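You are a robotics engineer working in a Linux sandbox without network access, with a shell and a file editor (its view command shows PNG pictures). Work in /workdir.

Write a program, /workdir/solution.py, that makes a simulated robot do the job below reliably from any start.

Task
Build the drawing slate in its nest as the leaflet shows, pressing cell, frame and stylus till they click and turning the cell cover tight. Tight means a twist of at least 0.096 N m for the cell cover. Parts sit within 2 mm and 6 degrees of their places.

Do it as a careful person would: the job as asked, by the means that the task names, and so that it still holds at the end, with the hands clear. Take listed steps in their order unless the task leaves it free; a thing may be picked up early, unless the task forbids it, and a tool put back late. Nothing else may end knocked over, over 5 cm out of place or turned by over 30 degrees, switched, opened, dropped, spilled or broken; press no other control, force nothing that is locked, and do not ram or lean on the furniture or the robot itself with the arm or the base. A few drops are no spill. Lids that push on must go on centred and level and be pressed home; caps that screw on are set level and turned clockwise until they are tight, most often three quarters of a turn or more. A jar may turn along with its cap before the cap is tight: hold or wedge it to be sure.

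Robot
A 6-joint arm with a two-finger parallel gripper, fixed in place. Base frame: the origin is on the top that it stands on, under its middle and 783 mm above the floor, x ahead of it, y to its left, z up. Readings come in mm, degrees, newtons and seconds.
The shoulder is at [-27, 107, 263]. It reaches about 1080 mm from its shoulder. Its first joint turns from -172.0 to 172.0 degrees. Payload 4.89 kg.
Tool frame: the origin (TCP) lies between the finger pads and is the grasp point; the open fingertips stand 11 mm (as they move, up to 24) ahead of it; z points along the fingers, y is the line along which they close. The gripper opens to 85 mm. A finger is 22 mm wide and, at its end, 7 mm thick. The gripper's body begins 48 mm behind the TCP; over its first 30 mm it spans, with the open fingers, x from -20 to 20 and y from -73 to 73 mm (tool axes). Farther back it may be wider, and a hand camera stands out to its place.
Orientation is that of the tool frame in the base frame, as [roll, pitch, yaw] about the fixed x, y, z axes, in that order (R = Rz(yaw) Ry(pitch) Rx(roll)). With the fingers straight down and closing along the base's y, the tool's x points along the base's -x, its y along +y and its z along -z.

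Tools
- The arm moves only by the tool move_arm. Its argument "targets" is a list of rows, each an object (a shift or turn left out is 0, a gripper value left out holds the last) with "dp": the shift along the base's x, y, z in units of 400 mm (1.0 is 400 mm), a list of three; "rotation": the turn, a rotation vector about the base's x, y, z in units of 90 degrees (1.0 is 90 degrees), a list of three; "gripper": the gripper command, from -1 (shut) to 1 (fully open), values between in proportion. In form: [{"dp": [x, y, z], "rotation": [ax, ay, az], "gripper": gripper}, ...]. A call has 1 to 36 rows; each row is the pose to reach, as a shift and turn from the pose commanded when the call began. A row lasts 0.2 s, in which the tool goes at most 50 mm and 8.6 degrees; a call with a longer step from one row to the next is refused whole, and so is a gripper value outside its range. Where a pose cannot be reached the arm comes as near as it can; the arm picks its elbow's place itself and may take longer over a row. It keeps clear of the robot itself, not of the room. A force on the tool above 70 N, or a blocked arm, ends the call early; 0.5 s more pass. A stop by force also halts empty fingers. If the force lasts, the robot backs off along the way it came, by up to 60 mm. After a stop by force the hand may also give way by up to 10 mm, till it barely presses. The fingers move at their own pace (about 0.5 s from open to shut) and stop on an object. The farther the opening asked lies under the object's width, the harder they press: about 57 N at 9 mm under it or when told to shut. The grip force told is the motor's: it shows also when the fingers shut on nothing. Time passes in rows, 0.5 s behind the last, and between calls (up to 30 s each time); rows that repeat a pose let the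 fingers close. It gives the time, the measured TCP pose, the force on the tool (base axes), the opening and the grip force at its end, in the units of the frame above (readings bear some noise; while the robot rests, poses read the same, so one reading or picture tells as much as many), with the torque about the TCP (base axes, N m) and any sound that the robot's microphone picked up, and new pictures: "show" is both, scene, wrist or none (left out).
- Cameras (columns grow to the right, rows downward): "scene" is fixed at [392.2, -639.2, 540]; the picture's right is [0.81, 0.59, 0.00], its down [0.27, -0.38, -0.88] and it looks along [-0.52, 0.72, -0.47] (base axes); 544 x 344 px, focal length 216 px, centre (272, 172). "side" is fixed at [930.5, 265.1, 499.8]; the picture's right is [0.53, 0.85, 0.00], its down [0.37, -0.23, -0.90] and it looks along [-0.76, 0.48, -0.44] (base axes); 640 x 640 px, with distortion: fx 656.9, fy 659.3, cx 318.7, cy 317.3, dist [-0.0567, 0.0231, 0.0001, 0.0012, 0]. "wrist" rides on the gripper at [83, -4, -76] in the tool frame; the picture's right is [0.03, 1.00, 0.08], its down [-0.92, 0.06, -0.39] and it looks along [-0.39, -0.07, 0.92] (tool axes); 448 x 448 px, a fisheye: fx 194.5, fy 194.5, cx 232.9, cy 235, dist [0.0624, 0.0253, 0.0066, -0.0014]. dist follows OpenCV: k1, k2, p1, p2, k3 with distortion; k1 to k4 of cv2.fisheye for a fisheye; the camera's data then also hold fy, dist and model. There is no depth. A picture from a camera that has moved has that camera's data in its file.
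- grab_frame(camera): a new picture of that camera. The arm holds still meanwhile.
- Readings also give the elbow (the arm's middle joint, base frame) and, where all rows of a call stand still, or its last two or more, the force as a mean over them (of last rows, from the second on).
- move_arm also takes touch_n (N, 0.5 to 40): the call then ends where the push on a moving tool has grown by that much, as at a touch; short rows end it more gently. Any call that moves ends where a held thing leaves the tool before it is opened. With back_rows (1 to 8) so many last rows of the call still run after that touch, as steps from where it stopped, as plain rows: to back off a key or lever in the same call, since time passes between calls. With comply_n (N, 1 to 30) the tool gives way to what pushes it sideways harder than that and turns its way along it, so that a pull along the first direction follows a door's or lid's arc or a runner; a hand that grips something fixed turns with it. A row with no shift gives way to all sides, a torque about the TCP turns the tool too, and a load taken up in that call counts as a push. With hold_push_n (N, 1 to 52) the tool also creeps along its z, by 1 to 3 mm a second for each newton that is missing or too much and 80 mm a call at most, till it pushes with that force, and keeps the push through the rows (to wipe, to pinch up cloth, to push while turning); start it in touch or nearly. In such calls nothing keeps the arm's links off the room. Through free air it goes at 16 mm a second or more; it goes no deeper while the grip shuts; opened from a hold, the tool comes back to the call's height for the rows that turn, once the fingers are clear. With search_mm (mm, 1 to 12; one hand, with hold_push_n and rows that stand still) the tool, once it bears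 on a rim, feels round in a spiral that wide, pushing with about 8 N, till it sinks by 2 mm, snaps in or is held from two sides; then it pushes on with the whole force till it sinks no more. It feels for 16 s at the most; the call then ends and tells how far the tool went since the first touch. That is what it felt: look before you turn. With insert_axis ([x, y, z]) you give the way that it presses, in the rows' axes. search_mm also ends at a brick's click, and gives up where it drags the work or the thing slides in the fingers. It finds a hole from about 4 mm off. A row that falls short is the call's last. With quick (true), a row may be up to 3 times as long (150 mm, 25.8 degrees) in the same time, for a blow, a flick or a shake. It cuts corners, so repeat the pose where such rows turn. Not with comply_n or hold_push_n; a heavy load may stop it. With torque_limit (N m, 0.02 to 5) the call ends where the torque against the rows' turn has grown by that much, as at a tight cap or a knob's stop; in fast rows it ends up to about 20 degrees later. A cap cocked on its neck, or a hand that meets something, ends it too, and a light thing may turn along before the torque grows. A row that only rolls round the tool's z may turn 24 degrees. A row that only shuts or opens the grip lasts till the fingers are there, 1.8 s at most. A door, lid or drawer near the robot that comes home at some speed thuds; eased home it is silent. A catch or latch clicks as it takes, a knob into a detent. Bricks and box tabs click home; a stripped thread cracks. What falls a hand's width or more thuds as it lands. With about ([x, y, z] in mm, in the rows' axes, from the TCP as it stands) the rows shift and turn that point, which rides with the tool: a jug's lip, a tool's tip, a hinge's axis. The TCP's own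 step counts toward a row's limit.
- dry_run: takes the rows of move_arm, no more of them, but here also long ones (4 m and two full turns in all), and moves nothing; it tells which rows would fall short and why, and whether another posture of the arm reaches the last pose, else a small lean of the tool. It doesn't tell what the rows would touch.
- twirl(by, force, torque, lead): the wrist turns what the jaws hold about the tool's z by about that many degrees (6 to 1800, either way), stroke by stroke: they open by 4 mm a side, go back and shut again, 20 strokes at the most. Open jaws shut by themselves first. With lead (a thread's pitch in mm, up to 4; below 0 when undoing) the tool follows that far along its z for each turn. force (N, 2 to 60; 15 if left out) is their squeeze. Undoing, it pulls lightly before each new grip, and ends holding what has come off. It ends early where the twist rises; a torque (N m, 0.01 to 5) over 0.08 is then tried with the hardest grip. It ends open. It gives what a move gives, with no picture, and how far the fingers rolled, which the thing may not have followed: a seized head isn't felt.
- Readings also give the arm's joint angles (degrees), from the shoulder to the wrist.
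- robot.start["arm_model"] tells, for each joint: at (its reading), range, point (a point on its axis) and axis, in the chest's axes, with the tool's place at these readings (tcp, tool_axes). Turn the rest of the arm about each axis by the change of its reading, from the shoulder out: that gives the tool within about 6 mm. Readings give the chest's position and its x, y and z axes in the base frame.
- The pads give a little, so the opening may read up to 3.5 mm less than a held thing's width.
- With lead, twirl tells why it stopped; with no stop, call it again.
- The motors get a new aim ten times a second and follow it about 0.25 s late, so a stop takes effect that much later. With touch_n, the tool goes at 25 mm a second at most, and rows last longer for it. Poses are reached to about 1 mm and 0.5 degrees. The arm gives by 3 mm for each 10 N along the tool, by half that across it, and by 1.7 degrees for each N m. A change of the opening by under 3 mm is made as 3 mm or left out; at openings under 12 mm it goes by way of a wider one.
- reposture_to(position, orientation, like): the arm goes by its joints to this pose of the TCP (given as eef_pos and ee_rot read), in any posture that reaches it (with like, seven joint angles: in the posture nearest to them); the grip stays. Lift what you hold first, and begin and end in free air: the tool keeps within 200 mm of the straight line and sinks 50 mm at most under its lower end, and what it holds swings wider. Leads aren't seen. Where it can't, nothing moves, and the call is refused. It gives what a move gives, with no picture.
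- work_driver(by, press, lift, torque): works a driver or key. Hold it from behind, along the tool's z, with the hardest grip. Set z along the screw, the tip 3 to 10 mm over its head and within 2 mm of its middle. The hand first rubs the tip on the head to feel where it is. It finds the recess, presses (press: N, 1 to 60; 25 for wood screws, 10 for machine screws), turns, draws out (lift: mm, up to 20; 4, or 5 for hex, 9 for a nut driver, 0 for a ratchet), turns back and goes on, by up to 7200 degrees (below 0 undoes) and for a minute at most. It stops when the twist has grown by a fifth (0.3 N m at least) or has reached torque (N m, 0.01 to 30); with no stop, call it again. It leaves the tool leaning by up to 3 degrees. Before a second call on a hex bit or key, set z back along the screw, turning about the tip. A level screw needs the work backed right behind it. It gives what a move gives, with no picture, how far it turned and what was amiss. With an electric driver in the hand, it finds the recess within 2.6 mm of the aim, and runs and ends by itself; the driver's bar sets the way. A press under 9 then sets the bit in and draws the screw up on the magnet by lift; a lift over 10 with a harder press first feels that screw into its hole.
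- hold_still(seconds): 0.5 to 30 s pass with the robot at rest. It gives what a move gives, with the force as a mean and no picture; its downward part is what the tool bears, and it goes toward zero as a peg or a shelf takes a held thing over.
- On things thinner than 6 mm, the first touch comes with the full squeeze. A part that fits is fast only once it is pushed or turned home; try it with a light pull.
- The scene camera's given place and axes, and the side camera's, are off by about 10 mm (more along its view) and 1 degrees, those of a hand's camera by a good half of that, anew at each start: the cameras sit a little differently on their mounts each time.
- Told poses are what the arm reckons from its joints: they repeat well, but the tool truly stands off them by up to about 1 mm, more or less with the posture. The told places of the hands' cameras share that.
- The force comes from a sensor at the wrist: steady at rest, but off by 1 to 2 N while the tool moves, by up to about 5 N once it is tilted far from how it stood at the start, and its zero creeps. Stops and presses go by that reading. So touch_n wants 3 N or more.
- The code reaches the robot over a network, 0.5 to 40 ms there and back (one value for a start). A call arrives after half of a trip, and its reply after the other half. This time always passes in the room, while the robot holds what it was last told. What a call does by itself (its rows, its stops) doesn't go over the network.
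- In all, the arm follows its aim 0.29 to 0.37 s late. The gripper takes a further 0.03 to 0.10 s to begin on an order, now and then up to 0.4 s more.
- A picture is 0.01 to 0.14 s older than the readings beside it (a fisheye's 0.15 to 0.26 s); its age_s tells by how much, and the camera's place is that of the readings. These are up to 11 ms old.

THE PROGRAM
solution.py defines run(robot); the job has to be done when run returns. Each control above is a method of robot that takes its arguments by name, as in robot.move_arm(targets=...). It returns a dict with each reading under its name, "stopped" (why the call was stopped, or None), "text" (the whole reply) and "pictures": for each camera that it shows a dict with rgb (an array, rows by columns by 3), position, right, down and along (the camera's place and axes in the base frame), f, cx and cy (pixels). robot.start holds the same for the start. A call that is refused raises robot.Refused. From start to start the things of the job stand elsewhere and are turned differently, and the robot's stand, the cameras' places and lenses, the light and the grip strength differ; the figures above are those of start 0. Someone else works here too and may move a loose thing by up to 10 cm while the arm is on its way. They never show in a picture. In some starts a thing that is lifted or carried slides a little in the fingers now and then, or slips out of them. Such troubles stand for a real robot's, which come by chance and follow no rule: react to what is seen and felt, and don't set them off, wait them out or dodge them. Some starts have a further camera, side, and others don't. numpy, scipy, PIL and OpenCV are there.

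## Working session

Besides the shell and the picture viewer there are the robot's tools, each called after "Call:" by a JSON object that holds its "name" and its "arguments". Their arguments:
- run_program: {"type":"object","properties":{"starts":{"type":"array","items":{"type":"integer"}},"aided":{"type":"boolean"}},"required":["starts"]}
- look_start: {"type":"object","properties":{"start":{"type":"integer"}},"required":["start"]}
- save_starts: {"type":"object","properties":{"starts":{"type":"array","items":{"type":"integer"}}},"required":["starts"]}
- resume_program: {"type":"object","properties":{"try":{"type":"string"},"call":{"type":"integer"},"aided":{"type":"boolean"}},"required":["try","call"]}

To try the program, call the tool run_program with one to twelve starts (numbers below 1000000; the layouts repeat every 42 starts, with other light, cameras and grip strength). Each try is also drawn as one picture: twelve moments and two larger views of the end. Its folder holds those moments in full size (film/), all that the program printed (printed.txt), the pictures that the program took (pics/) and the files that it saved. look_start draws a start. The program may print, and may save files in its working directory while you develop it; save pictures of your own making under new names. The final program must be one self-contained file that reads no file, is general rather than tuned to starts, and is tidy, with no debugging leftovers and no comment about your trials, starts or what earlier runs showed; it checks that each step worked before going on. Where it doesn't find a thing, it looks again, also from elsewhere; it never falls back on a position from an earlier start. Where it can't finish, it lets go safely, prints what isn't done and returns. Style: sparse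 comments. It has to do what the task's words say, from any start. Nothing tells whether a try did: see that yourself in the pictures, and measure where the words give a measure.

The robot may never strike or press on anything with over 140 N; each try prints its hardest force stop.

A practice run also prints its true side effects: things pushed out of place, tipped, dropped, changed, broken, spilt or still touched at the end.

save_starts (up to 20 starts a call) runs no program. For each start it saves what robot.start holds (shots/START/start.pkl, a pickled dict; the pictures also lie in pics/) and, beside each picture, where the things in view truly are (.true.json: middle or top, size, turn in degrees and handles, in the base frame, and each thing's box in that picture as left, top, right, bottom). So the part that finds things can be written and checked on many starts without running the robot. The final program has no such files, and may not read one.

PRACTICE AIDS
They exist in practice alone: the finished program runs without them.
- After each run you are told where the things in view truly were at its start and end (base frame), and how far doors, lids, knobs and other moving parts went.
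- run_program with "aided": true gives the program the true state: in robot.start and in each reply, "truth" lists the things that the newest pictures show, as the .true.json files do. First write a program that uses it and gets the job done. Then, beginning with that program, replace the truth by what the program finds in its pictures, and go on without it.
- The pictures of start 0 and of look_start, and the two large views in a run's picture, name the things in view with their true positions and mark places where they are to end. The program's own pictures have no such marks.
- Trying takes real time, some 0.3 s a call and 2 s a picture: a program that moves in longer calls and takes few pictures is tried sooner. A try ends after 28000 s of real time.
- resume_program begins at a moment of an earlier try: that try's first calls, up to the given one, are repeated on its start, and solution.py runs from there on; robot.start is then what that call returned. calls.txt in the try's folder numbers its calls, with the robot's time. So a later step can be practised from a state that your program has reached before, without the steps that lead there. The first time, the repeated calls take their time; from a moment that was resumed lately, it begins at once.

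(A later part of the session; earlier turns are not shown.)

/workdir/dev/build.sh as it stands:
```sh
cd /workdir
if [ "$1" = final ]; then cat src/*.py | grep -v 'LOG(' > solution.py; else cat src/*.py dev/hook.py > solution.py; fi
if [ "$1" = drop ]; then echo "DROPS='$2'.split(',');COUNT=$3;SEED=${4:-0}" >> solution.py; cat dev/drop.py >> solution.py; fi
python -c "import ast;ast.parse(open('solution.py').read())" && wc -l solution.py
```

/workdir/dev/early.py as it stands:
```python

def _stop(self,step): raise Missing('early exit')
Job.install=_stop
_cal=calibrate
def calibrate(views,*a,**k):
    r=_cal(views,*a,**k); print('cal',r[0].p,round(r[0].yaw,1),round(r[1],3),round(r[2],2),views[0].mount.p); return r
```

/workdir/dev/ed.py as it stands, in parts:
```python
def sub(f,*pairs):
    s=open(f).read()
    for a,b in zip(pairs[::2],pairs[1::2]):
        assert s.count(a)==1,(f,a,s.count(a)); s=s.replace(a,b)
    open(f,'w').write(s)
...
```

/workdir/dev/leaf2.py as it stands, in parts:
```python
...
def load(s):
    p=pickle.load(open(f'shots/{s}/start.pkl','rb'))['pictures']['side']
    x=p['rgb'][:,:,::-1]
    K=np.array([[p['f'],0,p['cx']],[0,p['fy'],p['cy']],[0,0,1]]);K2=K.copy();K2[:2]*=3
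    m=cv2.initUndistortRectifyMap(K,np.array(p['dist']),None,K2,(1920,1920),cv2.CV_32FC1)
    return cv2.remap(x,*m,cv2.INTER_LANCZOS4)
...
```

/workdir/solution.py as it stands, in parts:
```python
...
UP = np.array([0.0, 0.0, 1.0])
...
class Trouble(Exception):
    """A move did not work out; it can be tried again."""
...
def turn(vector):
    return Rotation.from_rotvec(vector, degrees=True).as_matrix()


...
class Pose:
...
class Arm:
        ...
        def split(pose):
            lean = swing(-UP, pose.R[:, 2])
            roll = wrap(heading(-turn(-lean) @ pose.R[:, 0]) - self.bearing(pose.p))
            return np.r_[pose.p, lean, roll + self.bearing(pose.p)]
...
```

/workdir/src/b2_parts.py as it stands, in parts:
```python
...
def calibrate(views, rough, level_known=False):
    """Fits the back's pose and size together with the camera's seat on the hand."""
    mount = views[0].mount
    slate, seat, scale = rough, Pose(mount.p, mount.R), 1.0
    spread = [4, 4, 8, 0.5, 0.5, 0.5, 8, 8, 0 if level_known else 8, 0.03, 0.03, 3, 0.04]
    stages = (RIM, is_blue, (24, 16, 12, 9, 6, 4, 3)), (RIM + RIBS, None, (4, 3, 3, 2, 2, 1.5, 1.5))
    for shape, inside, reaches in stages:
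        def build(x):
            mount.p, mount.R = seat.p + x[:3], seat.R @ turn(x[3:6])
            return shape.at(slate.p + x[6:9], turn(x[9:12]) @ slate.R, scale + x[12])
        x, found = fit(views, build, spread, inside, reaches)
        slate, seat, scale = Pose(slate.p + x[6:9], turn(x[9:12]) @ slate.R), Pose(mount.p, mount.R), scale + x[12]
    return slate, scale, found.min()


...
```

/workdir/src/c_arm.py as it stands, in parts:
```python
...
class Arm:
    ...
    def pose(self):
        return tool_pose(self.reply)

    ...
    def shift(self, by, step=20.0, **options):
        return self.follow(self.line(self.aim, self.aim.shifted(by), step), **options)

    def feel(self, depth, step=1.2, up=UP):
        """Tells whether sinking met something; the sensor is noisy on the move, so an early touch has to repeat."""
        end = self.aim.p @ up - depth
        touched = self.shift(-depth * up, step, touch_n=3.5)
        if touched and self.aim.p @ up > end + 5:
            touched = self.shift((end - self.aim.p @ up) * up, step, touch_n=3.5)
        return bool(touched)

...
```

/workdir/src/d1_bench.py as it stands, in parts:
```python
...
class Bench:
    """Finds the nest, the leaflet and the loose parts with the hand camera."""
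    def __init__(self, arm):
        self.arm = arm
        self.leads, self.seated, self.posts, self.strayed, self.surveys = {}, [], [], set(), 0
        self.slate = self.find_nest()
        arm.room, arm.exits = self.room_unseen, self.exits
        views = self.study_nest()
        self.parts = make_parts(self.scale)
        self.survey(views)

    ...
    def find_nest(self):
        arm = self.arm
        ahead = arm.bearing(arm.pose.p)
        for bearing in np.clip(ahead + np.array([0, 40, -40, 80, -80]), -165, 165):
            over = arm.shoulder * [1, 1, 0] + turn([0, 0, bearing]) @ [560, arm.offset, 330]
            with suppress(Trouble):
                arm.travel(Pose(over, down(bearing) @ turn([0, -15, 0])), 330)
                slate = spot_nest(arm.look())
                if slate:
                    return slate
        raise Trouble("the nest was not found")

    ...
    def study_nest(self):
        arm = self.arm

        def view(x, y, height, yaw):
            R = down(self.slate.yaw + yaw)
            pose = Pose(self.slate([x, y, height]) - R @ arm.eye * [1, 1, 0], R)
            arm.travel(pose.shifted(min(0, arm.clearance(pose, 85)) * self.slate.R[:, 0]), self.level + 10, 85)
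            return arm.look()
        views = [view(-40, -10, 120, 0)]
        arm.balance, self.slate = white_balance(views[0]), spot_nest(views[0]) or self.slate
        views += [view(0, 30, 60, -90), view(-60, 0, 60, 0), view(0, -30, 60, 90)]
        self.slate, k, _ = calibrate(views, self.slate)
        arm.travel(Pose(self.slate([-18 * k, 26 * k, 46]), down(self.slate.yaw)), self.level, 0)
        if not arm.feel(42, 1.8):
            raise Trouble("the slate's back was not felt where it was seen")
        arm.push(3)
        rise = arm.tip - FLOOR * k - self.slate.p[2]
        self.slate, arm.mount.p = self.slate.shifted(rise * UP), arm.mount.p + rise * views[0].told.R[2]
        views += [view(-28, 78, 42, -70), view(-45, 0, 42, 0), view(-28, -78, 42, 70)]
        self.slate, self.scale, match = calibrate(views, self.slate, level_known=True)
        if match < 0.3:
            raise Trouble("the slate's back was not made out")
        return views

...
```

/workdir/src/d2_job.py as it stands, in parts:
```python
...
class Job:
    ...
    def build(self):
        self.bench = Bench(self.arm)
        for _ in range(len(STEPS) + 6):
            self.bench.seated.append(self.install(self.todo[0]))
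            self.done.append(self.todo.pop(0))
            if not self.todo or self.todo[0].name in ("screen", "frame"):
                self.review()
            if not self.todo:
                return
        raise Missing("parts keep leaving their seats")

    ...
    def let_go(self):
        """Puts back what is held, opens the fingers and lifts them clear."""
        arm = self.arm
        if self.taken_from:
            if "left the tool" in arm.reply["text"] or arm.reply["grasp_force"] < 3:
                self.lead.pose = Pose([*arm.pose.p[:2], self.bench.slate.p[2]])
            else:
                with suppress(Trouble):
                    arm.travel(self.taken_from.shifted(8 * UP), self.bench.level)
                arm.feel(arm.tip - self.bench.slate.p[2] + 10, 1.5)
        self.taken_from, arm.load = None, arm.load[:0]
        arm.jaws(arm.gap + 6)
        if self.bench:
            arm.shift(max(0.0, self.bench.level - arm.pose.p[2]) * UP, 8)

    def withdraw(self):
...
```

```bash
cd /workdir && cat > dev/e.py <<'E'
from ed import *
sub('src/b2_parts.py','0 if level_known else 8','0 if level_known else 2')
sub('src/c_arm.py','''            touched = self.shift((end - self.aim.p @ up) * up, step, touch_n=3.5)
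''','''            touched = self.shift((end - self.aim.p @ up) * up, step, touch_n=3.5) or self.pose.p @ up > end + 3
''')
sub('src/d1_bench.py','''        self.arm = arm
        self.leads''','''        self.arm, arm.mount = arm, Pose()
        self.leads''',
'np.array([0, 40, -40, 80, -80])','np.array([0, 35, 70, 15, -35, -70])',
'[560, arm.offset, 330]','[590, arm.offset, 330]',
'turn([0, -15, 0])), 330)','turn([0, -15, 0])), 200)',
'if not arm.feel(42, 1.8):','if not arm.feel(50, 1.8):')
sub('src/d2_job.py','''        self.bench = Bench(self.arm)
''','''        try:
            self.bench = Bench(self.arm)
        except Trouble:
            self.let_go()
            self.bench = Bench(self.arm)
''','''        if self.bench:
            arm.shift(max(0.0, self.bench.level - arm.pose.p[2]) * UP, 8)
''','''        level = self.bench.level if self.bench else 90
        arm.shift(max(0.0, level - arm.pose.p[2]) * UP, 8)
''')
E
python dev/e.py && sh dev/build.sh && cat dev/early.py >> solution.py && cat >> solution.py <<'E'
_sn=Bench.survey; _n=[0]
def _s(self,*a):
    _n[0]+=1
    if _n[0]==1: raise Trouble('test of the second start-up')
    return _sn(self,*a)
Bench.survey=_s
E
```

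```text
1765 solution.py
```

Call:
{"name": "run_program", "arguments": {"starts": [200,226], "aided": true}}

```text
start 200: the program ran to its end; ended at 129 s after 64 calls; force stops 0; side effects: none; picture: runs/072_start200/film.png
truly, at the start (base frame, mm): round magnet middle [160.0, 689.0, 12.0], turned 96.0 degrees; round magnet middle [172.0, 785.0, 12.0], turned -103.0 degrees; slate circuit board middle [109.0, 575.0, 12.0], turned -97.0 degrees; erase key middle [34.0, 882.0, 3.0], turned 179.0 degrees; lock slider middle [207.0, 640.0, 5.0], turned -5.0 degrees; screen panel middle [106.0, 465.0, 12.0], turned -123.0 degrees; coin cell middle [171.0, 877.0, 11.0], turned -111.0 degrees; slate frame middle [-70.0, 491.0, 10.0], turned -81.0 degrees; cell cover middle [227.0, 913.0, 3.0], turned 21.0 degrees; stylus middle [8.0, 657.0, 1.0], turned 158.0 degrees; slate parts board middle [73.0, 505.0, 5.0], turned 89.0 degrees; slate back middle [24.0, 779.0, 11.0], turned 86.0 degrees; small parts board middle [168.0, 807.0, 3.0], turned 88.0 degrees
truly, at the end (base frame, mm): round magnet middle [160.0, 689.0, 12.0], turned 96.0 degrees; round magnet middle [172.0, 785.0, 12.0], turned -103.0 degrees; slate circuit board middle [109.0, 575.0, 12.0], turned -97.0 degrees; erase key middle [34.0, 882.0, 3.0], turned 179.0 degrees; lock slider middle [207.0, 640.0, 5.0], turned -5.0 degrees; screen panel middle [106.0, 465.0, 12.0], turned -123.0 degrees; coin cell middle [171.0, 877.0, 11.0], turned -111.0 degrees; slate frame middle [-70.0, 491.0, 10.0], turned -81.0 degrees; cell cover middle [227.0, 913.0, 3.0], turned 21.0 degrees; stylus middle [8.0, 657.0, 1.0], turned 158.0 degrees; slate back middle [24.0, 780.0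, 11.0], turned 86.0 degrees; battery middle [-260.0, 618.0, 7.0], turned -90.0 degrees; small parts board middle [168.0, 807.0, 3.0], turned 88.0 degrees; slate parts board middle [73.0, 505.0, 5.0], turned 89.0 degrees; toy handle number two middle [-272.0, 618.0, 3.0], turned -90.0 degrees; front shell middle [-269.0, 573.0, 7.0], turned 88.0 degrees
cal [ 24.18 778.98   3.1 ] 85.7 0.94 0.65 [ 5.38 -4.88 12.69]
cal [ 24.19 779.05   3.89] 86.0 0.937 0.48 [ 5.48 -5.06 12.25]
cal [ 24.29 779.15   2.76] 86.7 0.937 0.67 [ 5.04 -5.86 13.28]
cal [ 24.28 779.25   3.78] 86.4 0.938 0.58 [ 5.23 -5.42 12.24]
Stopped: early exit. Not done: magnet, magnet, board, cell, slider, key, screen, frame, cover, stylus.
troubles 0

start 226: the program ran to its end; ended at 139 s after 65 calls; force stops 0; side effects: none; picture: runs/072_start226/film.png
truly, at the start (base frame, mm): round magnet middle [145.0, 920.0, 13.0], turned 73.0 degrees; round magnet middle [140.0, 813.0, 13.0], turned -79.0 degrees; slate circuit board middle [69.0, 593.0, 14.0], turned -117.0 degrees; erase key middle [76.0, 684.0, 4.0], turned 89.0 degrees; lock slider middle [114.0, 666.0, 6.0], turned -116.0 degrees; screen panel middle [68.0, 477.0, 14.0], turned -84.0 degrees; coin cell middle [136.0, 705.0, 12.0], turned -85.0 degrees; slate frame middle [-98.0, 457.0, 12.0], turned 124.0 degrees; cell cover middle [196.0, 835.0, 4.0], turned 166.0 degrees; stylus middle [0.0, 636.0, 8.0], turned 65.0 degrees; front shell middle [-288.0, 567.0, 8.0], turned 91.0 degrees; battery lead middle [-315.0, 590.0, 14.0]; battery middle [-281.0, 612.0, 7.0], turned -87.0 degrees; toy handle number two middle [-292.0, 611.0, 4.0], turned -87.0 degrees; slate parts board middle [31.0, 523.0, 7.0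], turned 86.0 degrees
truly, at the end (base frame, mm): round magnet middle [145.0, 920.0, 13.0], turned 73.0 degrees; round magnet middle [140.0, 813.0, 13.0], turned -79.0 degrees; slate circuit board middle [69.0, 593.0, 14.0], turned -117.0 degrees; erase key middle [76.0, 684.0, 4.0], turned 89.0 degrees; lock slider middle [114.0, 666.0, 6.0], turned -116.0 degrees; screen panel middle [68.0, 477.0, 14.0], turned -84.0 degrees; coin cell middle [136.0, 705.0, 12.0], turned -85.0 degrees; slate frame middle [-98.0, 457.0, 12.0], turned 124.0 degrees; cell cover middle [196.0, 835.0, 4.0], turned 166.0 degrees; stylus middle [0.0, 636.0, 8.0], turned 65.0 degrees; slate back middle [-3.0, 784.0, 13.0], turned 88.0 degrees; small parts board middle [141.0, 835.0, 4.0], turned 89.0 degrees; slate parts board middle [31.0, 523.0, 7.0], turned 86.0 degrees; slate leaflet middle [-7.0, 1094.0, 129.0], turned 89.0 degrees; toy handle number two middle [-292.0, 611.0, 4.0], turned -87.0 degrees; front shell middle [-288.0, 567.0, 8.0], turned 91.0 degrees
cal [ -2.79 783.92   1.75] 88.4 1.049 0.68 [ 5.34 -3.28  0.24]
cal [ -2.74 783.98   5.74] 88.3 1.047 0.62 [ 5.68 -1.9  -3.13]
cal [ -2.79 784.03   2.91] 88.6 1.047 0.65 [ 4.9  -3.35 -0.59]
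cal [ -2.78 784.18   5.83] 88.4 1.047 0.62 [ 5.07 -2.14 -3.48]
Stopped: early exit. Not done: magnet, magnet, board, cell, slider, key, screen, frame, cover, stylus.
troubles 0
```

```bash
cd /workdir && cp -r src bak/src_073 && sh dev/build.sh final && python dev/unused.py; awk 'length>120' solution.py; grep -c -E "LOG|truth|open\(|pickle" solution.py
```

```text
1688 solution.py
0
```

Call:
{"name": "run_program", "arguments": {"starts": [301,304,306,310,311,313,318,322,323,326,331,334]}}

```text
start 301: the program ran to its end; ended at 952 s after 499 calls; force stops 0; side effects: none; picture: runs/073_start301/film.png
truly, at the start (base frame, mm): round magnet middle [599.0, -423.0, 7.0], turned -36.0 degrees; round magnet middle [673.0, -487.0, 7.0], turned 155.0 degrees; slate circuit board middle [499.0, -339.0, 7.0], turned -41.0 degrees; erase key middle [524.0, -440.0, -2.0], turned -74.0 degrees; lock slider middle [642.0, -440.0, 6.0], turned 34.0 degrees; screen panel middle [405.0, -272.0, 7.0], turned 127.0 degrees; coin cell middle [744.0, -543.0, 6.0], turned -38.0 degrees; slate frame middle [587.0, -228.0, 6.0], turned 148.0 degrees; cell cover middle [643.0, -532.0, -1.0], turned 25.0 degrees; stylus middle [442.0, -124.0, 1.0], turned 166.0 degrees; slate parts board middle [459.0, -271.0, 1.0], turned -32.0 degrees
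truly, at the end (base frame, mm): round magnet middle [730.0, -359.0, 4.0], turned -101.0 degrees; round magnet middle [696.0, -337.0, 4.0], turned -145.0 degrees; slate circuit board middle [769.0, -384.0, 8.0], turned -33.0 degrees; erase key middle [760.0, -398.0, 14.0], turned -90.0 degrees; lock slider middle [720.0, -395.0, 10.0], turned -33.0 degrees; screen panel middle [713.0, -348.0, 10.0], turned 147.0 degrees; coin cell middle [777.0, -372.0, 9.0], turned -151.0 degrees; slate frame middle [727.0, -357.0, 15.0], turned -33.0 degrees; cell cover middle [777.0, -372.0, 19.0], turned 32.0 degrees; stylus middle [731.0, -319.0, 20.0], turned -33.0 degrees; slate back middle [727.0, -357.0, 6.0], turned -33.0 degrees; small parts board middle [689.0, -500.0, -2.0], turned -38.0 degrees; slate parts board middle [459.0, -271.0, 1.0], turned -32.0 degrees; slate leaflet middle [1007.0, -527.0, 135.0], turned -33.0 degrees; toy handle number two middle [730.0, -20.0, -2.0], turned 151.0 degrees; front shell middle [690.0, 1.0, 2.0], turned -31.0 degrees

start 304: the program ran to its end; ended at 965 s after 517 calls; force stops 0; side effects: none; picture: runs/073_start304/film.png
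truly, at the start (base frame, mm): round magnet middle [770.0, -24.0, 7.0], turned -172.0 degrees; round magnet middle [873.0, -3.0, 7.0], turned -173.0 degrees; slate circuit board middle [648.0, 90.0, 5.0], turned -173.0 degrees; erase key middle [780.0, 39.0, -4.0], turned -14.0 degrees; lock slider middle [734.0, 79.0, -2.0], turned 4.0 degrees; screen panel middle [543.0, 60.0, 5.0], turned -171.0 degrees; coin cell middle [971.0, 13.0, 6.0], turned -10.0 degrees; slate frame middle [535.0, -22.0, 5.0], turned 0.0 degrees; cell cover middle [1010.0, 28.0, 3.0], turned -10.0 degrees; stylus middle [697.0, -72.0, -6.0], turned 2.0 degrees
truly, at the end (base frame, mm): round magnet middle [844.0, 136.0, 2.0], turned -120.0 degrees; round magnet middle [804.0, 130.0, 2.0], turned -166.0 degrees; slate circuit board middle [889.0, 141.0, 6.0], turned 7.0 degrees; erase key middle [891.0, 124.0, 12.0], turned 56.0 degrees; lock slider middle [860.0, 102.0, 8.0], turned 7.0 degrees; screen panel middle [824.0, 133.0, 8.0], turned -173.0 degrees; coin cell middle [888.0, 156.0, 7.0], turned 2.0 degrees; slate frame middle [840.0, 135.0, 12.0], turned 7.0 degrees; cell cover middle [887.0, 156.0, 17.0], turned -62.0 degrees; stylus middle [819.0, 167.0, 18.0], turned 8.0 degrees; small parts board middle [893.0, 0.0, -3.0], turned 10.0 degrees; slate back middle [840.0, 135.0, 4.0], turned 7.0 degrees; slate parts board middle [573.0, 101.0, -1.0], turned 15.0 degrees; slate leaflet middle [1164.0, 188.0, 124.0], turned 6.0 degrees; battery middle [626.0, 382.0, 0.0], turned -168.0 degrees; toy handle number two middle [624.0, 393.0, -3.0], turned -168.0 degrees

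start 306: the program ran to its end; ended at 1007 s after 529 calls; force stops 0; side effects: none; picture: runs/073_start306/film.png
truly, at the start (base frame, mm): round magnet middle [284.0, 914.0, 10.0], turned 92.0 degrees; round magnet middle [303.0, 828.0, 10.0], turned 77.0 degrees; slate circuit board middle [298.0, 549.0, 12.0], turned 116.0 degrees; erase key middle [359.0, 811.0, 2.0], turned -127.0 degrees; lock slider middle [329.0, 663.0, 4.0], turned -163.0 degrees; screen panel middle [320.0, 431.0, 12.0], turned 77.0 degrees; coin cell middle [326.0, 729.0, 9.0], turned 118.0 degrees; slate frame middle [143.0, 443.0, 13.0], turned 147.0 degrees; cell cover middle [336.0, 874.0, 2.0], turned 84.0 degrees; stylus middle [264.0, 744.0, -1.0], turned -97.0 degrees; slate parts board middle [278.0, 468.0, 5.0], turned 103.0 degrees
truly, at the end (base frame, mm): round magnet middle [179.0, 711.0, 9.0], turned 112.0 degrees; round magnet middle [171.0, 757.0, 9.0], turned 119.0 degrees; slate circuit board middle [162.0, 808.0, 14.0], turned 99.0 degrees; erase key middle [181.0, 811.0, 20.0], turned -119.0 degrees; lock slider middle [209.0, 776.0, 15.0], turned -80.0 degrees; screen panel middle [175.0, 734.0, 15.0], turned 100.0 degrees; coin cell middle [146.0, 806.0, 15.0], turned 128.0 degrees; slate frame middle [172.0, 753.0, 20.0], turned 100.0 degrees; cell cover middle [146.0, 806.0, 26.0], turned -100.0 degrees; stylus middle [137.0, 727.0, 26.0], turned 100.0 degrees; slate back middle [172.0, 753.0, 11.0], turned 100.0 degrees; small parts board middle [300.0, 847.0, 1.0], turned 101.0 degrees; slate parts board middle [278.0, 468.0, 5.0], turned 103.0 degrees; slate leaflet middle [113.0, 1061.0, 129.0], turned 99.0 degrees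; toy handle number two middle [-78.0, 526.0, 1.0], turned -76.0 degrees; front shell middle [-66.0, 484.0, 5.0], turned 102.0 degrees

start 310: the program ran to its end; ended at 1130 s after 586 calls; force stops 0; side effects: none; picture: runs/073_start310/film.png
truly, at the start (base frame, mm): round magnet middle [145.0, 920.0, 13.0], turned 73.0 degrees; round magnet middle [140.0, 813.0, 13.0], turned -79.0 degrees; slate circuit board middle [70.0, 593.0, 14.0], turned -117.0 degrees; erase key middle [76.0, 684.0, 4.0], turned 89.0 degrees; lock slider middle [114.0, 666.0, 6.0], turned -116.0 degrees; screen panel middle [68.0, 477.0, 14.0], turned -84.0 degrees; coin cell middle [137.0, 705.0, 12.0], turned -85.0 degrees; slate frame middle [-98.0, 457.0, 12.0], turned 124.0 degrees; cell cover middle [197.0, 835.0, 4.0], turned 166.0 degrees; stylus middle [0.0, 636.0, 8.0], turned 65.0 degrees
truly, at the end (base frame, mm): round magnet middle [-2.0, 788.0, 11.0], turned 70.0 degrees; round magnet middle [-4.0, 742.0, 11.0], turned -94.0 degrees; slate circuit board middle [-1.0, 839.0, 15.0], turned 89.0 degrees; erase key middle [18.0, 839.0, 21.0], turned 149.0 degrees; lock slider middle [37.0, 800.0, 17.0], turned -89.0 degrees; screen panel middle [-3.0, 766.0, 17.0], turned -91.0 degrees; coin cell middle [-18.0, 840.0, 17.0], turned 119.0 degrees; slate frame middle [-3.0, 784.0, 22.0], turned 88.0 degrees; cell cover middle [-17.0, 840.0, 27.0], turned 54.0 degrees; stylus middle [-41.0, 766.0, 28.0], turned 89.0 degrees; slate back middle [-3.0, 784.0, 13.0], turned 88.0 degrees; small parts board middle [141.0, 835.0, 4.0], turned 88.0 degrees; slate parts board middle [31.0, 523.0, 7.0], turned 86.0 degrees; slate leaflet middle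 [-9.0, 1096.0, 129.0], turned 89.0 degrees

start 311: the program ran to its end; ended at 988 s after 518 calls; force stops 0; side effects: none; picture: runs/073_start311/film.png
truly, at the start (base frame, mm): round magnet middle [872.0, -218.0, 9.0], turned -39.0 degrees; round magnet middle [982.0, -231.0, 9.0], turned -12.0 degrees; slate circuit board middle [629.0, -80.0, 8.0], turned -4.0 degrees; erase key middle [853.0, -161.0, -1.0], turned -112.0 degrees; lock slider middle [875.0, 37.0, 1.0], turned -176.0 degrees; screen panel middle [513.0, -81.0, 8.0], turned -31.0 degrees; coin cell middle [775.0, -210.0, 8.0], turned 158.0 degrees; slate frame middle [587.0, 44.0, 7.0], turned -90.0 degrees; cell cover middle [1042.0, -223.0, 5.0], turned 139.0 degrees; stylus middle [449.0, 0.0, 2.0], turned -163.0 degrees; slate parts board middle [562.0, -46.0, 1.0], turned -3.0 degrees
truly, at the end (base frame, mm): round magnet middle [803.0, -44.0, 5.0], turned 45.0 degrees; round magnet middle [847.0, -49.0, 5.0], turned -132.0 degrees; slate circuit board middle [895.0, -54.0, 9.0], turned -7.0 degrees; erase key middle [893.0, -71.0, 15.0], turned -37.0 degrees; lock slider middle [855.0, -87.0, 11.0], turned 174.0 degrees; screen panel middle [826.0, -47.0, 11.0], turned -6.0 degrees; coin cell middle [897.0, -39.0, 10.0], turned 176.0 degrees; slate frame middle [843.0, -49.0, 16.0], turned -6.0 degrees; cell cover middle [896.0, -39.0, 21.0], turned 79.0 degrees; stylus middle [829.0, -11.0, 21.0], turned -6.0 degrees; slate back middle [843.0, -49.0, 7.0], turned -6.0 degrees; small parts board middle [903.0, -219.0, -1.0], turned -5.0 degrees; slate parts board middle [562.0, -46.0, 1.0], turned -3.0 degrees; slate leaflet middle [1170.0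, -73.0, 128.0], turned -6.0 degrees; battery middle [691.0, 240.0, 2.0], turned 178.0 degrees; toy handle number two middle [691.0, 252.0, -1.0], turned 178.0 degrees

start 313: the program ran to its end; ended at 1024 s after 542 calls; force stops 0; side effects: none; picture: runs/073_start313/film.png
truly, at the start (base frame, mm): round magnet middle [159.0, 744.0, 11.0], turned -81.0 degrees; round magnet middle [168.0, 845.0, 11.0], turned -85.0 degrees; slate circuit board middle [86.0, 620.0, 10.0], turned -104.0 degrees; erase key middle [172.0, 900.0, 7.0], turned 1.0 degrees; lock slider middle [219.0, 843.0, 3.0], turned 17.0 degrees; screen panel middle [57.0, 518.0, 10.0], turned 91.0 degrees; coin cell middle [192.0, 943.0, 10.0], turned 91.0 degrees; slate frame middle [8.0, 646.0, 12.0], turned 101.0 degrees; cell cover middle [119.0, 890.0, 1.0], turned -21.0 degrees; stylus middle [-9.0, 403.0, -2.0], turned -28.0 degrees
truly, at the end (base frame, mm): round magnet middle [26.0, 824.0, 7.0], turned 2.0 degrees; round magnet middle [20.0, 783.0, 7.0], turned -3.0 degrees; slate circuit board middle [32.0, 869.0, 11.0], turned 83.0 degrees; erase key middle [49.0, 867.0, 16.0], turned -34.0 degrees; lock slider middle [63.0, 830.0, 13.0], turned 82.0 degrees; screen panel middle [23.0, 803.0, 13.0], turned 82.0 degrees; coin cell middle [18.0, 871.0, 12.0], turned -112.0 degrees; slate frame middle [26.0, 820.0, 17.0], turned 82.0 degrees; cell cover middle [18.0, 871.0, 22.0], turned -149.0 degrees; stylus middle [-10.0, 808.0, 22.0], turned 82.0 degrees; slate back middle [26.0, 820.0, 8.0], turned 82.0 degrees; small parts board middle [177.0, 870.0, 2.0], turned 80.0 degrees; slate parts board middle [38.0, 564.0, 3.0], turned 76.0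 degrees; battery middle [-269.0, 680.0, 5.0], turned -94.0 degrees; toy handle number two middle [-281.0, 680.0, 1.0], turned -94.0 degrees; front shell middle [-282.0, 636.0, 5.0], turned 84.0 degrees

start 318: the program ran to its end; ended at 1067 s after 585 calls; force stops 0; side effects: none; picture: runs/073_start318/film.png
truly, at the start (base frame, mm): round magnet middle [573.0, -651.0, 7.0], turned -40.0 degrees; round magnet middle [662.0, -711.0, 7.0], turned 127.0 degrees; slate circuit board middle [405.0, -458.0, 8.0], turned -61.0 degrees; erase key middle [576.0, -410.0, -1.0], turned -127.0 degrees; lock slider middle [607.0, -382.0, -4.0], turned 146.0 degrees; screen panel middle [322.0, -375.0, 8.0], turned -19.0 degrees; coin cell middle [481.0, -594.0, 6.0], turned 137.0 degrees; slate frame middle [477.0, -339.0, 7.0], turned -115.0 degrees; cell cover middle [521.0, -633.0, 5.0], turned -114.0 degrees; stylus middle [498.0, -482.0, -4.0], turned -137.0 degrees; front shell middle [631.0, -146.0, 2.0], turned -36.0 degrees; battery lead middle [665.0, -139.0, 9.0]; battery middle [662.0, -179.0, 2.0], turned 146.0 degrees; toy handle number two middle [669.0, -170.0, -2.0], turned 146.0 degrees; slate parts board middle [375.0, -381.0, 1.0], turned -42.0 degrees
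truly, at the end (base frame, mm): round magnet middle [637.0, -508.0, 5.0], turned 16.0 degrees; round magnet middle [604.0, -481.0, 5.0], turned 130.0 degrees; slate circuit board middle [675.0, -537.0, 9.0], turned -37.0 degrees; erase key middle [665.0, -551.0, 15.0], turned 104.0 degrees; lock slider middle [624.0, -544.0, 11.0], turned 142.0 degrees; screen panel middle [621.0, -494.0, 11.0], turned -38.0 degrees; coin cell middle [685.0, -525.0, 10.0], turned 83.0 degrees; slate frame middle [635.0, -506.0, 16.0], turned -38.0 degrees; cell cover middle [685.0, -526.0, 20.0], turned -53.0 degrees; stylus middle [643.0, -467.0, 21.0], turned -38.0 degrees; slate back middle [635.0, -506.0, 6.0], turned -38.0 degrees; small parts board middle [593.0, -669.0, -2.0], turned -34.0 degrees; slate parts board middle [375.0, -381.0, 1.0], turned -42.0 degrees; slate leaflet middle [897.0, -701.0, 135.0], turned -38.0 degrees; battery middle [662.0, -179.0, 2.0], turned 146.0 degrees; toy handle number two middle [669.0, -170.0, -2.0], turned 146.0 degrees

start 322: the program ran to its end; ended at 830 s after 454 calls; force stops 0; side effects: none; picture: runs/073_start322/film.png
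truly, at the start (base frame, mm): round magnet middle [752.0, 112.0, 7.0], turned -139.0 degrees; round magnet middle [819.0, 181.0, 7.0], turned 40.0 degrees; slate circuit board middle [593.0, 67.0, 8.0], turned 31.0 degrees; erase key middle [931.0, 197.0, -2.0], turned 11.0 degrees; lock slider middle [920.0, 287.0, 6.0], turned 65.0 degrees; screen panel middle [489.0, 7.0, 7.0], turned 32.0 degrees; coin cell middle [891.0, 247.0, 6.0], turned -115.0 degrees; slate frame middle [515.0, 205.0, 6.0], turned -144.0 degrees; cell cover middle [866.0, 156.0, -2.0], turned 171.0 degrees; stylus middle [634.0, -16.0, 1.0], turned 160.0 degrees; slate parts board middle [513.0, 62.0, 0.0], turned 29.0 degrees; front shell middle [350.0, 326.0, 2.0], turned 44.0 degrees; battery middle [387.0, 351.0, 2.0], turned -134.0 degrees; toy handle number two middle [379.0, 360.0, -2.0], turned -134.0 degrees; slate back middle [702.0, 266.0, 6.0], turned 42.0 degrees
truly, at the end (base frame, mm): round magnet middle [706.0, 269.0, 4.0], turned -69.0 degrees; round magnet middle [674.0, 239.0, 4.0], turned 100.0 degrees; slate circuit board middle [743.0, 300.0, 9.0], turned 42.0 degrees; erase key middle [755.0, 286.0, 14.0], turned 83.0 degrees; lock slider middle [740.0, 248.0, 10.0], turned 41.0 degrees; screen panel middle [690.0, 254.0, 10.0], turned 41.0 degrees; coin cell middle [732.0, 311.0, 10.0], turned 125.0 degrees; slate frame middle [703.0, 266.0, 15.0], turned 41.0 degrees; cell cover middle [732.0, 312.0, 20.0], turned -150.0 degrees; stylus middle [666.0, 281.0, 21.0], turned 42.0 degrees; slate back middle [703.0, 266.0, 6.0], turned 41.0 degrees; small parts board middle [838.0, 195.0, -2.0], turned 42.0 degrees; slate parts board middle [513.0, 62.0,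 0.0], turned 29.0 degrees; slate leaflet middle [947.0, 478.0, 119.0], turned 44.0 degrees; toy handle number two middle [379.0, 360.0, -2.0], turned -134.0 degrees; front shell middle [350.0, 326.0, 2.0], turned 44.0 degrees

start 323: the program ran to its end; ended at 1038 s after 548 calls; force stops 0; side effects: none; picture: runs/073_start323/film.png
truly, at the start (base frame, mm): round magnet middle [752.0, -38.0, 5.0], turned 10.0 degrees; round magnet middle [850.0, -29.0, 5.0], turned -3.0 degrees; slate circuit board middle [620.0, 39.0, 8.0], turned 166.0 degrees; erase key middle [1010.0, -68.0, -3.0], turned 153.0 degrees; lock slider middle [890.0, 14.0, 0.0], turned 130.0 degrees; screen panel middle [503.0, 34.0, 7.0], turned 36.0 degrees; coin cell middle [952.0, -31.0, 4.0], turned 165.0 degrees; slate frame middle [549.0, 163.0, 11.0], turned 13.0 degrees; cell cover middle [855.0, -86.0, -2.0], turned 156.0 degrees; stylus middle [659.0, 32.0, 1.0], turned 79.0 degrees; front shell middle [585.0, 382.0, 1.0], turned 4.0 degrees; battery middle [629.0, 378.0, 1.0], turned -174.0 degrees; toy handle number two middle [628.0, 389.0, -3.0], turned -174.0 degrees; foam tray middle [427.0, 710.0, 16.0], turned -175.0 degrees
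truly, at the end (base frame, mm): round magnet middle [821.0, 110.0, 4.0], turned -77.0 degrees; round magnet middle [775.0, 109.0, 4.0], turned 64.0 degrees; slate circuit board middle [872.0, 111.0, 9.0], turned 2.0 degrees; erase key middle [873.0, 92.0, 15.0], turned -158.0 degrees; lock slider middle [835.0, 71.0, 11.0], turned -179.0 degrees; screen panel middle [797.0, 110.0, 11.0], turned 2.0 degrees; coin cell middle [872.0, 128.0, 10.0], turned 31.0 degrees; slate frame middle [817.0, 110.0, 16.0], turned 2.0 degrees; cell cover middle [872.0, 128.0, 21.0], turned 4.0 degrees; stylus middle [797.0, 148.0, 22.0], turned 1.0 degrees; slate back middle [817.0, 110.0, 6.0], turned 2.0 degrees; small parts board middle [875.0, -31.0, -3.0], turned 2.0 degrees; slate parts board middle [544.0, 72.0, 0.0], turned 5.0 degrees; slate leaflet middle [1140.0, 139.0, 122.0], turned 0.0 degrees; toy handle number two middle [628.0, 389.0, -3.0], turned -174.0 degrees; front shell middle [913.0, 428.0, 1.0], turned -5.0 degrees

start 326: the program ran to its end; ended at 1079 s after 572 calls; force stops 0; side effects: none; picture: runs/073_start326/film.png
truly, at the start (base frame, mm): round magnet middle [160.0, 689.0, 12.0], turned 96.0 degrees; round magnet middle [172.0, 785.0, 12.0], turned -103.0 degrees; slate circuit board middle [109.0, 575.0, 12.0], turned -97.0 degrees; erase key middle [34.0, 882.0, 3.0], turned 179.0 degrees; lock slider middle [207.0, 640.0, 5.0], turned -5.0 degrees; screen panel middle [106.0, 465.0, 12.0], turned -123.0 degrees; coin cell middle [171.0, 877.0, 11.0], turned -111.0 degrees; slate frame middle [-70.0, 491.0, 10.0], turned -81.0 degrees; cell cover middle [227.0, 913.0, 3.0], turned 21.0 degrees; stylus middle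 [8.0, 657.0, 1.0], turned 158.0 degrees; slate parts board middle [73.0, 505.0, 5.0], turned 89.0 degrees; slate back middle [24.0, 779.0, 11.0], turned 86.0 degrees; small parts board middle [168.0, 807.0, 3.0], turned 88.0 degrees
truly, at the end (base frame, mm): round magnet middle [21.0, 742.0, 9.0], turned -177.0 degrees; round magnet middle [24.0, 783.0, 9.0], turned -18.0 degrees; slate circuit board middle [27.0, 830.0, 13.0], turned 86.0 degrees; erase key middle [43.0, 829.0, 19.0], turned -2.0 degrees; lock slider middle [60.0, 792.0, 15.0], turned -94.0 degrees; screen panel middle [22.0, 763.0, 15.0], turned -94.0 degrees; coin cell middle [12.0, 831.0, 14.0], turned -106.0 degrees; slate frame middle [24.0, 779.0, 19.0], turned 86.0 degrees; cell cover middle [13.0, 830.0, 24.0], turned -29.0 degrees; stylus middle [-11.0, 765.0, 25.0], turned 86.0 degrees; slate back middle [24.0, 779.0, 11.0], turned 86.0 degrees; small parts board middle [168.0, 807.0, 3.0], turned 88.0 degrees; battery middle [-260.0, 618.0, 7.0], turned -90.0 degrees; slate parts board middle [73.0, 505.0, 5.0], turned 89.0 degrees; toy handle number two middle [-272.0, 618.0, 3.0], turned -90.0 degrees; front shell middle [-269.0, 573.0, 7.0], turned 88.0 degrees

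start 331: the program ran to its end; ended at 832 s after 452 calls; force stops 0; side effects: none; picture: runs/073_start331/film.png
truly, at the start (base frame, mm): round magnet middle [240.0, 783.0, 13.0], turned -113.0 degrees; round magnet middle [252.0, 880.0, 13.0], turned -80.0 degrees; slate circuit board middle [160.0, 598.0, 14.0], turned 102.0 degrees; erase key middle [278.0, 763.0, 5.0], turned -143.0 degrees; lock slider middle [170.0, 707.0, 7.0], turned 142.0 degrees; screen panel middle [150.0, 492.0, 14.0], turned -102.0 degrees; coin cell middle [220.0, 679.0, 13.0], turned -120.0 degrees; slate frame middle [225.0, 444.0, 12.0], turned -114.0 degrees; cell cover middle [265.0, 938.0, 11.0], turned -175.0 degrees; stylus middle [234.0, 592.0, 8.0], turned 121.0 degrees; slate parts board middle [125.0, 538.0, 7.0], turned 85.0 degrees; small parts board middle [239.0, 809.0, 5.0], turned 81.0 degrees; slate back middle [89.0, 776.0, 12.0], turned 81.0 degrees
truly, at the end (base frame, mm): round magnet middle [84.0, 739.0, 11.0], turned -26.0 degrees; round magnet middle [89.0, 780.0, 11.0], turned -91.0 degrees; slate circuit board middle [97.0, 825.0, 15.0], turned 81.0 degrees; erase key middle [113.0, 822.0, 20.0], turned -32.0 degrees; lock slider middle [126.0, 786.0, 16.0], turned 81.0 degrees; screen panel middle [87.0, 760.0, 16.0], turned -99.0 degrees; coin cell middle [82.0, 828.0, 16.0], turned -174.0 degrees; slate frame middle [89.0, 776.0, 21.0], turned 81.0 degrees; cell cover middle [82.0, 827.0, 25.0], turned -169.0 degrees; stylus middle [53.0, 765.0, 26.0], turned 82.0 degrees; slate back middle [89.0, 776.0, 12.0], turned 81.0 degrees; small parts board middle [239.0, 809.0, 5.0], turned 81.0 degrees; slate parts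 board middle [124.0, 537.0, 7.0], turned 85.0 degrees; battery middle [-208.0, 639.0, 8.0], turned -95.0 degrees; toy handle number two middle [-219.0, 640.0, 5.0], turned -95.0 degrees; front shell middle [-221.0, 596.0, 9.0], turned 83.0 degrees

start 334: the program ran to its end; ended at 935 s after 509 calls; force stops 0; side effects: none; picture: runs/073_start334/film.png
truly, at the start (base frame, mm): round magnet middle [317.0, 727.0, 16.0], turned -80.0 degrees; round magnet middle [299.0, 831.0, 16.0], turned 114.0 degrees; slate circuit board middle [307.0, 579.0, 17.0], turned -72.0 degrees; erase key middle [275.0, 710.0, 7.0], turned 49.0 degrees; lock slider middle [340.0, 846.0, 9.0], turned -43.0 degrees; screen panel middle [336.0, 460.0, 16.0], turned -90.0 degrees; coin cell middle [270.0, 931.0, 15.0], turned 99.0 degrees; slate frame middle [184.0, 437.0, 18.0], turned 77.0 degrees; cell cover middle [264.0, 775.0, 7.0], turned 125.0 degrees; stylus middle [404.0, 463.0, 15.0], turned 96.0 degrees; battery middle [-67.0, 537.0, 10.0], turned -74.0 degrees; front shell middle [-63.0, 492.0, 10.0], turned 104.0 degrees; toy handle number two middle [-78.0, 533.0, 6.0], turned -74.0 degrees; slate back middle [163.0, 769.0, 15.0], turned 102.0 degrees; front shell middle [-168.0, 806.0, 10.0], turned 95.0 degrees; slate parts board middle [286.0, 494.0, 9.0], turned 104.0 degrees
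truly, at the end (base frame, mm): round magnet middle [162.0, 774.0, 13.0], turned -55.0 degrees; round magnet middle [171.0, 729.0, 13.0], turned 153.0 degrees; slate circuit board middle [152.0, 823.0, 18.0], turned 103.0 degrees; erase key middle [170.0, 827.0, 24.0], turned 90.0 degrees; lock slider middle [197.0, 794.0, 20.0], turned -78.0 degrees; screen panel middle [167.0, 752.0, 20.0], turned -78.0 degrees; coin cell middle [136.0, 819.0, 19.0], turned 103.0 degrees; slate frame middle [163.0, 769.0, 25.0], turned 102.0 degrees; cell cover middle [136.0, 820.0, 30.0], turned 147.0 degrees; stylus middle [130.0, 743.0, 30.0], turned 102.0 degrees; slate back middle [163.0, 769.0, 15.0], turned 102.0 degrees; small parts board middle [291.0, 853.0, 6.0], turned 102.0 degrees; slate parts board middle [286.0, 494.0, 9.0], turned 104.0 degrees; slate leaflet middle [86.0, 1088.0, 133.0], turned 102.0 degrees; battery middle [-67.0, 537.0, 10.0], turned -74.0 degrees; toy handle number two middle [-78.0, 533.0, 6.0], turned -74.0 degrees
```

```bash
cd /workdir && cat > dev/t.py <<'E'
import numpy as np,glob,json,cv2
# back(x y z yaw); magnet; magnet; board+yaw; key; slider+yaw; screen+yaw; cell; frame+yaw; cover; stylus+yaw
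D={301:"727 -357 6 -33;730 -359 4;696 -337 4;769 -384 8 -33;760 -398 14;720 -395 10 -33;713 -348 10 147;777 -372 9;727 -357 15 -33;777 -372 19;731 -319 20 -33",
304:"840 135 4 7;844 136 2;804 130 2;889 141 6 7;891 124 12;860 102 8 7;824 133 8 -173;888 156 7;840 135 12 7;887 156 17;819 167 18 8",
306:"172 753 11 100;171 757 9;179 711 9;162 808 14 99;181 811 20;209 776 15 -80;175 734 15 100;146 806 15;172 753 20 100;146 806 26;137 727 26 100",
310:"-3 784 13 88;-2 788 11;-4 742 11;-1 839 15 89;18 839 21;37 800 17 -89;-3 766 17 -91;-18 840 17;-3 784 22 88;-17 840 27;-41 766 28 89",
311:"843 -49 7 -6;847 -49 5;803 -44 5;895 -54 9 -7;893 -71 15;855 -87 11 174;826 -47 11 -6;897 -39 10;843 -49 16 -6;896 -39 21;829 -11 21 -6",
313:"26 820 8 82;26 824 7;20 783 7;32 869 11 83;49 867 16;63 830 13 82;23 803 13 82;18 871 12;26 820 17 82;18 871 22;-10 808 22 82",
318:"635 -506 6 -38;637 -508 5;604 -481 5;675 -537 9 -37;665 -551 15;624 -544 11 142;621 -494 11 -38;685 -525 10;635 -506 16 -38;685 -526 20;643 -467 21 -38",
322:"703 266 6 41;706 269 4;674 239 4;743 300 9 42;755 286 14;740 248 10 41;690 254 10 41;732 311 10;703 266 15 41;732 312 20;666 281 21 42",
323:"817 110 6 2;821 110 4;775 109 4;872 111 9 2;873 92 15;835 71 11 -179;797 110 11 2;872 128 10;817 110 16 2;872 128 21;797 148 22 1",
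326:"24 779 11 86;24 783 9;21 742 9;27 830 13 86;43 829 19;60 792 15 -94;22 763 15 -94;12 831 14;24 779 19 86;13 830 24;-11 765 25 86",
331:"89 776 12 81;89 780 11;84 739 11;97 825 15 81;113 822 20;126 786 16 81;87 760 16 -99;82 828 16;89 776 21 81;82 827 25;53 765 26 82",
334:"163 769 15 102;162 774 13;171 729 13;152 823 18 103;170 827 24;197 794 20 -78;167 752 20 -78;136 819 19;163 769 25 102;136 820 30;130 743 30 102"}
S=np.array([(4,0,-1.6),(-40,0,-1.6),(53,0,2.6),(53,-18.2,8.4),(16,-37.8,4.4),(-18,0,4.4),(53,15.5,3.7),(0,0,9.2),(53,15.5,14),(-18,36,14.7)])
ims=[]
for s,t in D.items():
    r=[list(map(float,x.split())) for x in t.split(';')]; b=np.array(r[0][:3]); a=np.radians(r[0][3])
    R=np.array([[np.cos(a),-np.sin(a),0],[np.sin(a),np.cos(a),0],[0,0,1]])
    P=(np.array([x[:3] for x in r[1:]])-b)@R; k=(P*S).sum()/(S*S).sum(); e=P-k*S
    yaw=[(r[i][3]-r[0][3]+p/2)%p-p/2 for i,p in((3,360),(5,180),(6,180),(8,360),(10,360))]
    print(s,'k %.2f  worst xy %.1f  z %.1f  yaw %.0f'%(k,np.hypot(*e[:,:2].T).max(),abs(e[:,2]).max(),np.abs(yaw).max()))
    f=sorted(glob.glob(f'runs/073_start{s}/pics/*wrist.png'),key=lambda f:int(f.split('/')[-1].split('_')[0]))[-1]
    j=json.load(open(f[:-3]+'json')); v=np.array([j['right'],j['down'],j['along']])@(b+[0,0,10]-j['position'])
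    th=np.arctan2(np.hypot(*v[:2]),v[2]); u=v[:2]/np.hypot(*v[:2])*th*j['f']*(1+.06*th*th)+[j['cx'],j['cy']]
    im=cv2.resize(cv2.getRectSubPix(cv2.imread(f),(180,180),tuple(map(float,u))),(270,270),interpolation=cv2.INTER_CUBIC)
    cv2.putText(im,str(s),(3,16),0,.6,(255,255,255),2); ims.append(im)
cv2.imwrite('v/a.png',np.vstack([np.hstack(ims[i:i+4]) for i in (0,4,8)])); print(list(j))
E
python dev/t.py; cmp solution.py runs/073_start334/solution.py && echo same
```

```text
301 k 0.94  worst xy 0.8  z 0.5  yaw 0
304 k 0.93  worst xy 1.2  z 0.6  yaw 1
306 k 1.06  worst xy 0.9  z 0.8  yaw 1
310 k 1.04  worst xy 1.0  z 0.8  yaw 3
311 k 0.98  worst xy 1.3  z 0.6  yaw 1
313 k 0.94  worst xy 0.9  z 0.9  yaw 1
318 k 0.97  worst xy 1.2  z 1.0  yaw 1
322 k 0.99  worst xy 1.4  z 0.5  yaw 1
323 k 1.05  worst xy 1.3  z 0.6  yaw 1
326 k 0.95  worst xy 2.0  z 0.7  yaw 0
331 k 0.94  worst xy 0.9  z 0.6  yaw 1
334 k 1.04  worst xy 1.3  z 0.5  yaw 1
['position', 'right', 'down', 'along', 'f', 'cx', 'cy', 'fy', 'dist', 'model', 'age_s']
same
```

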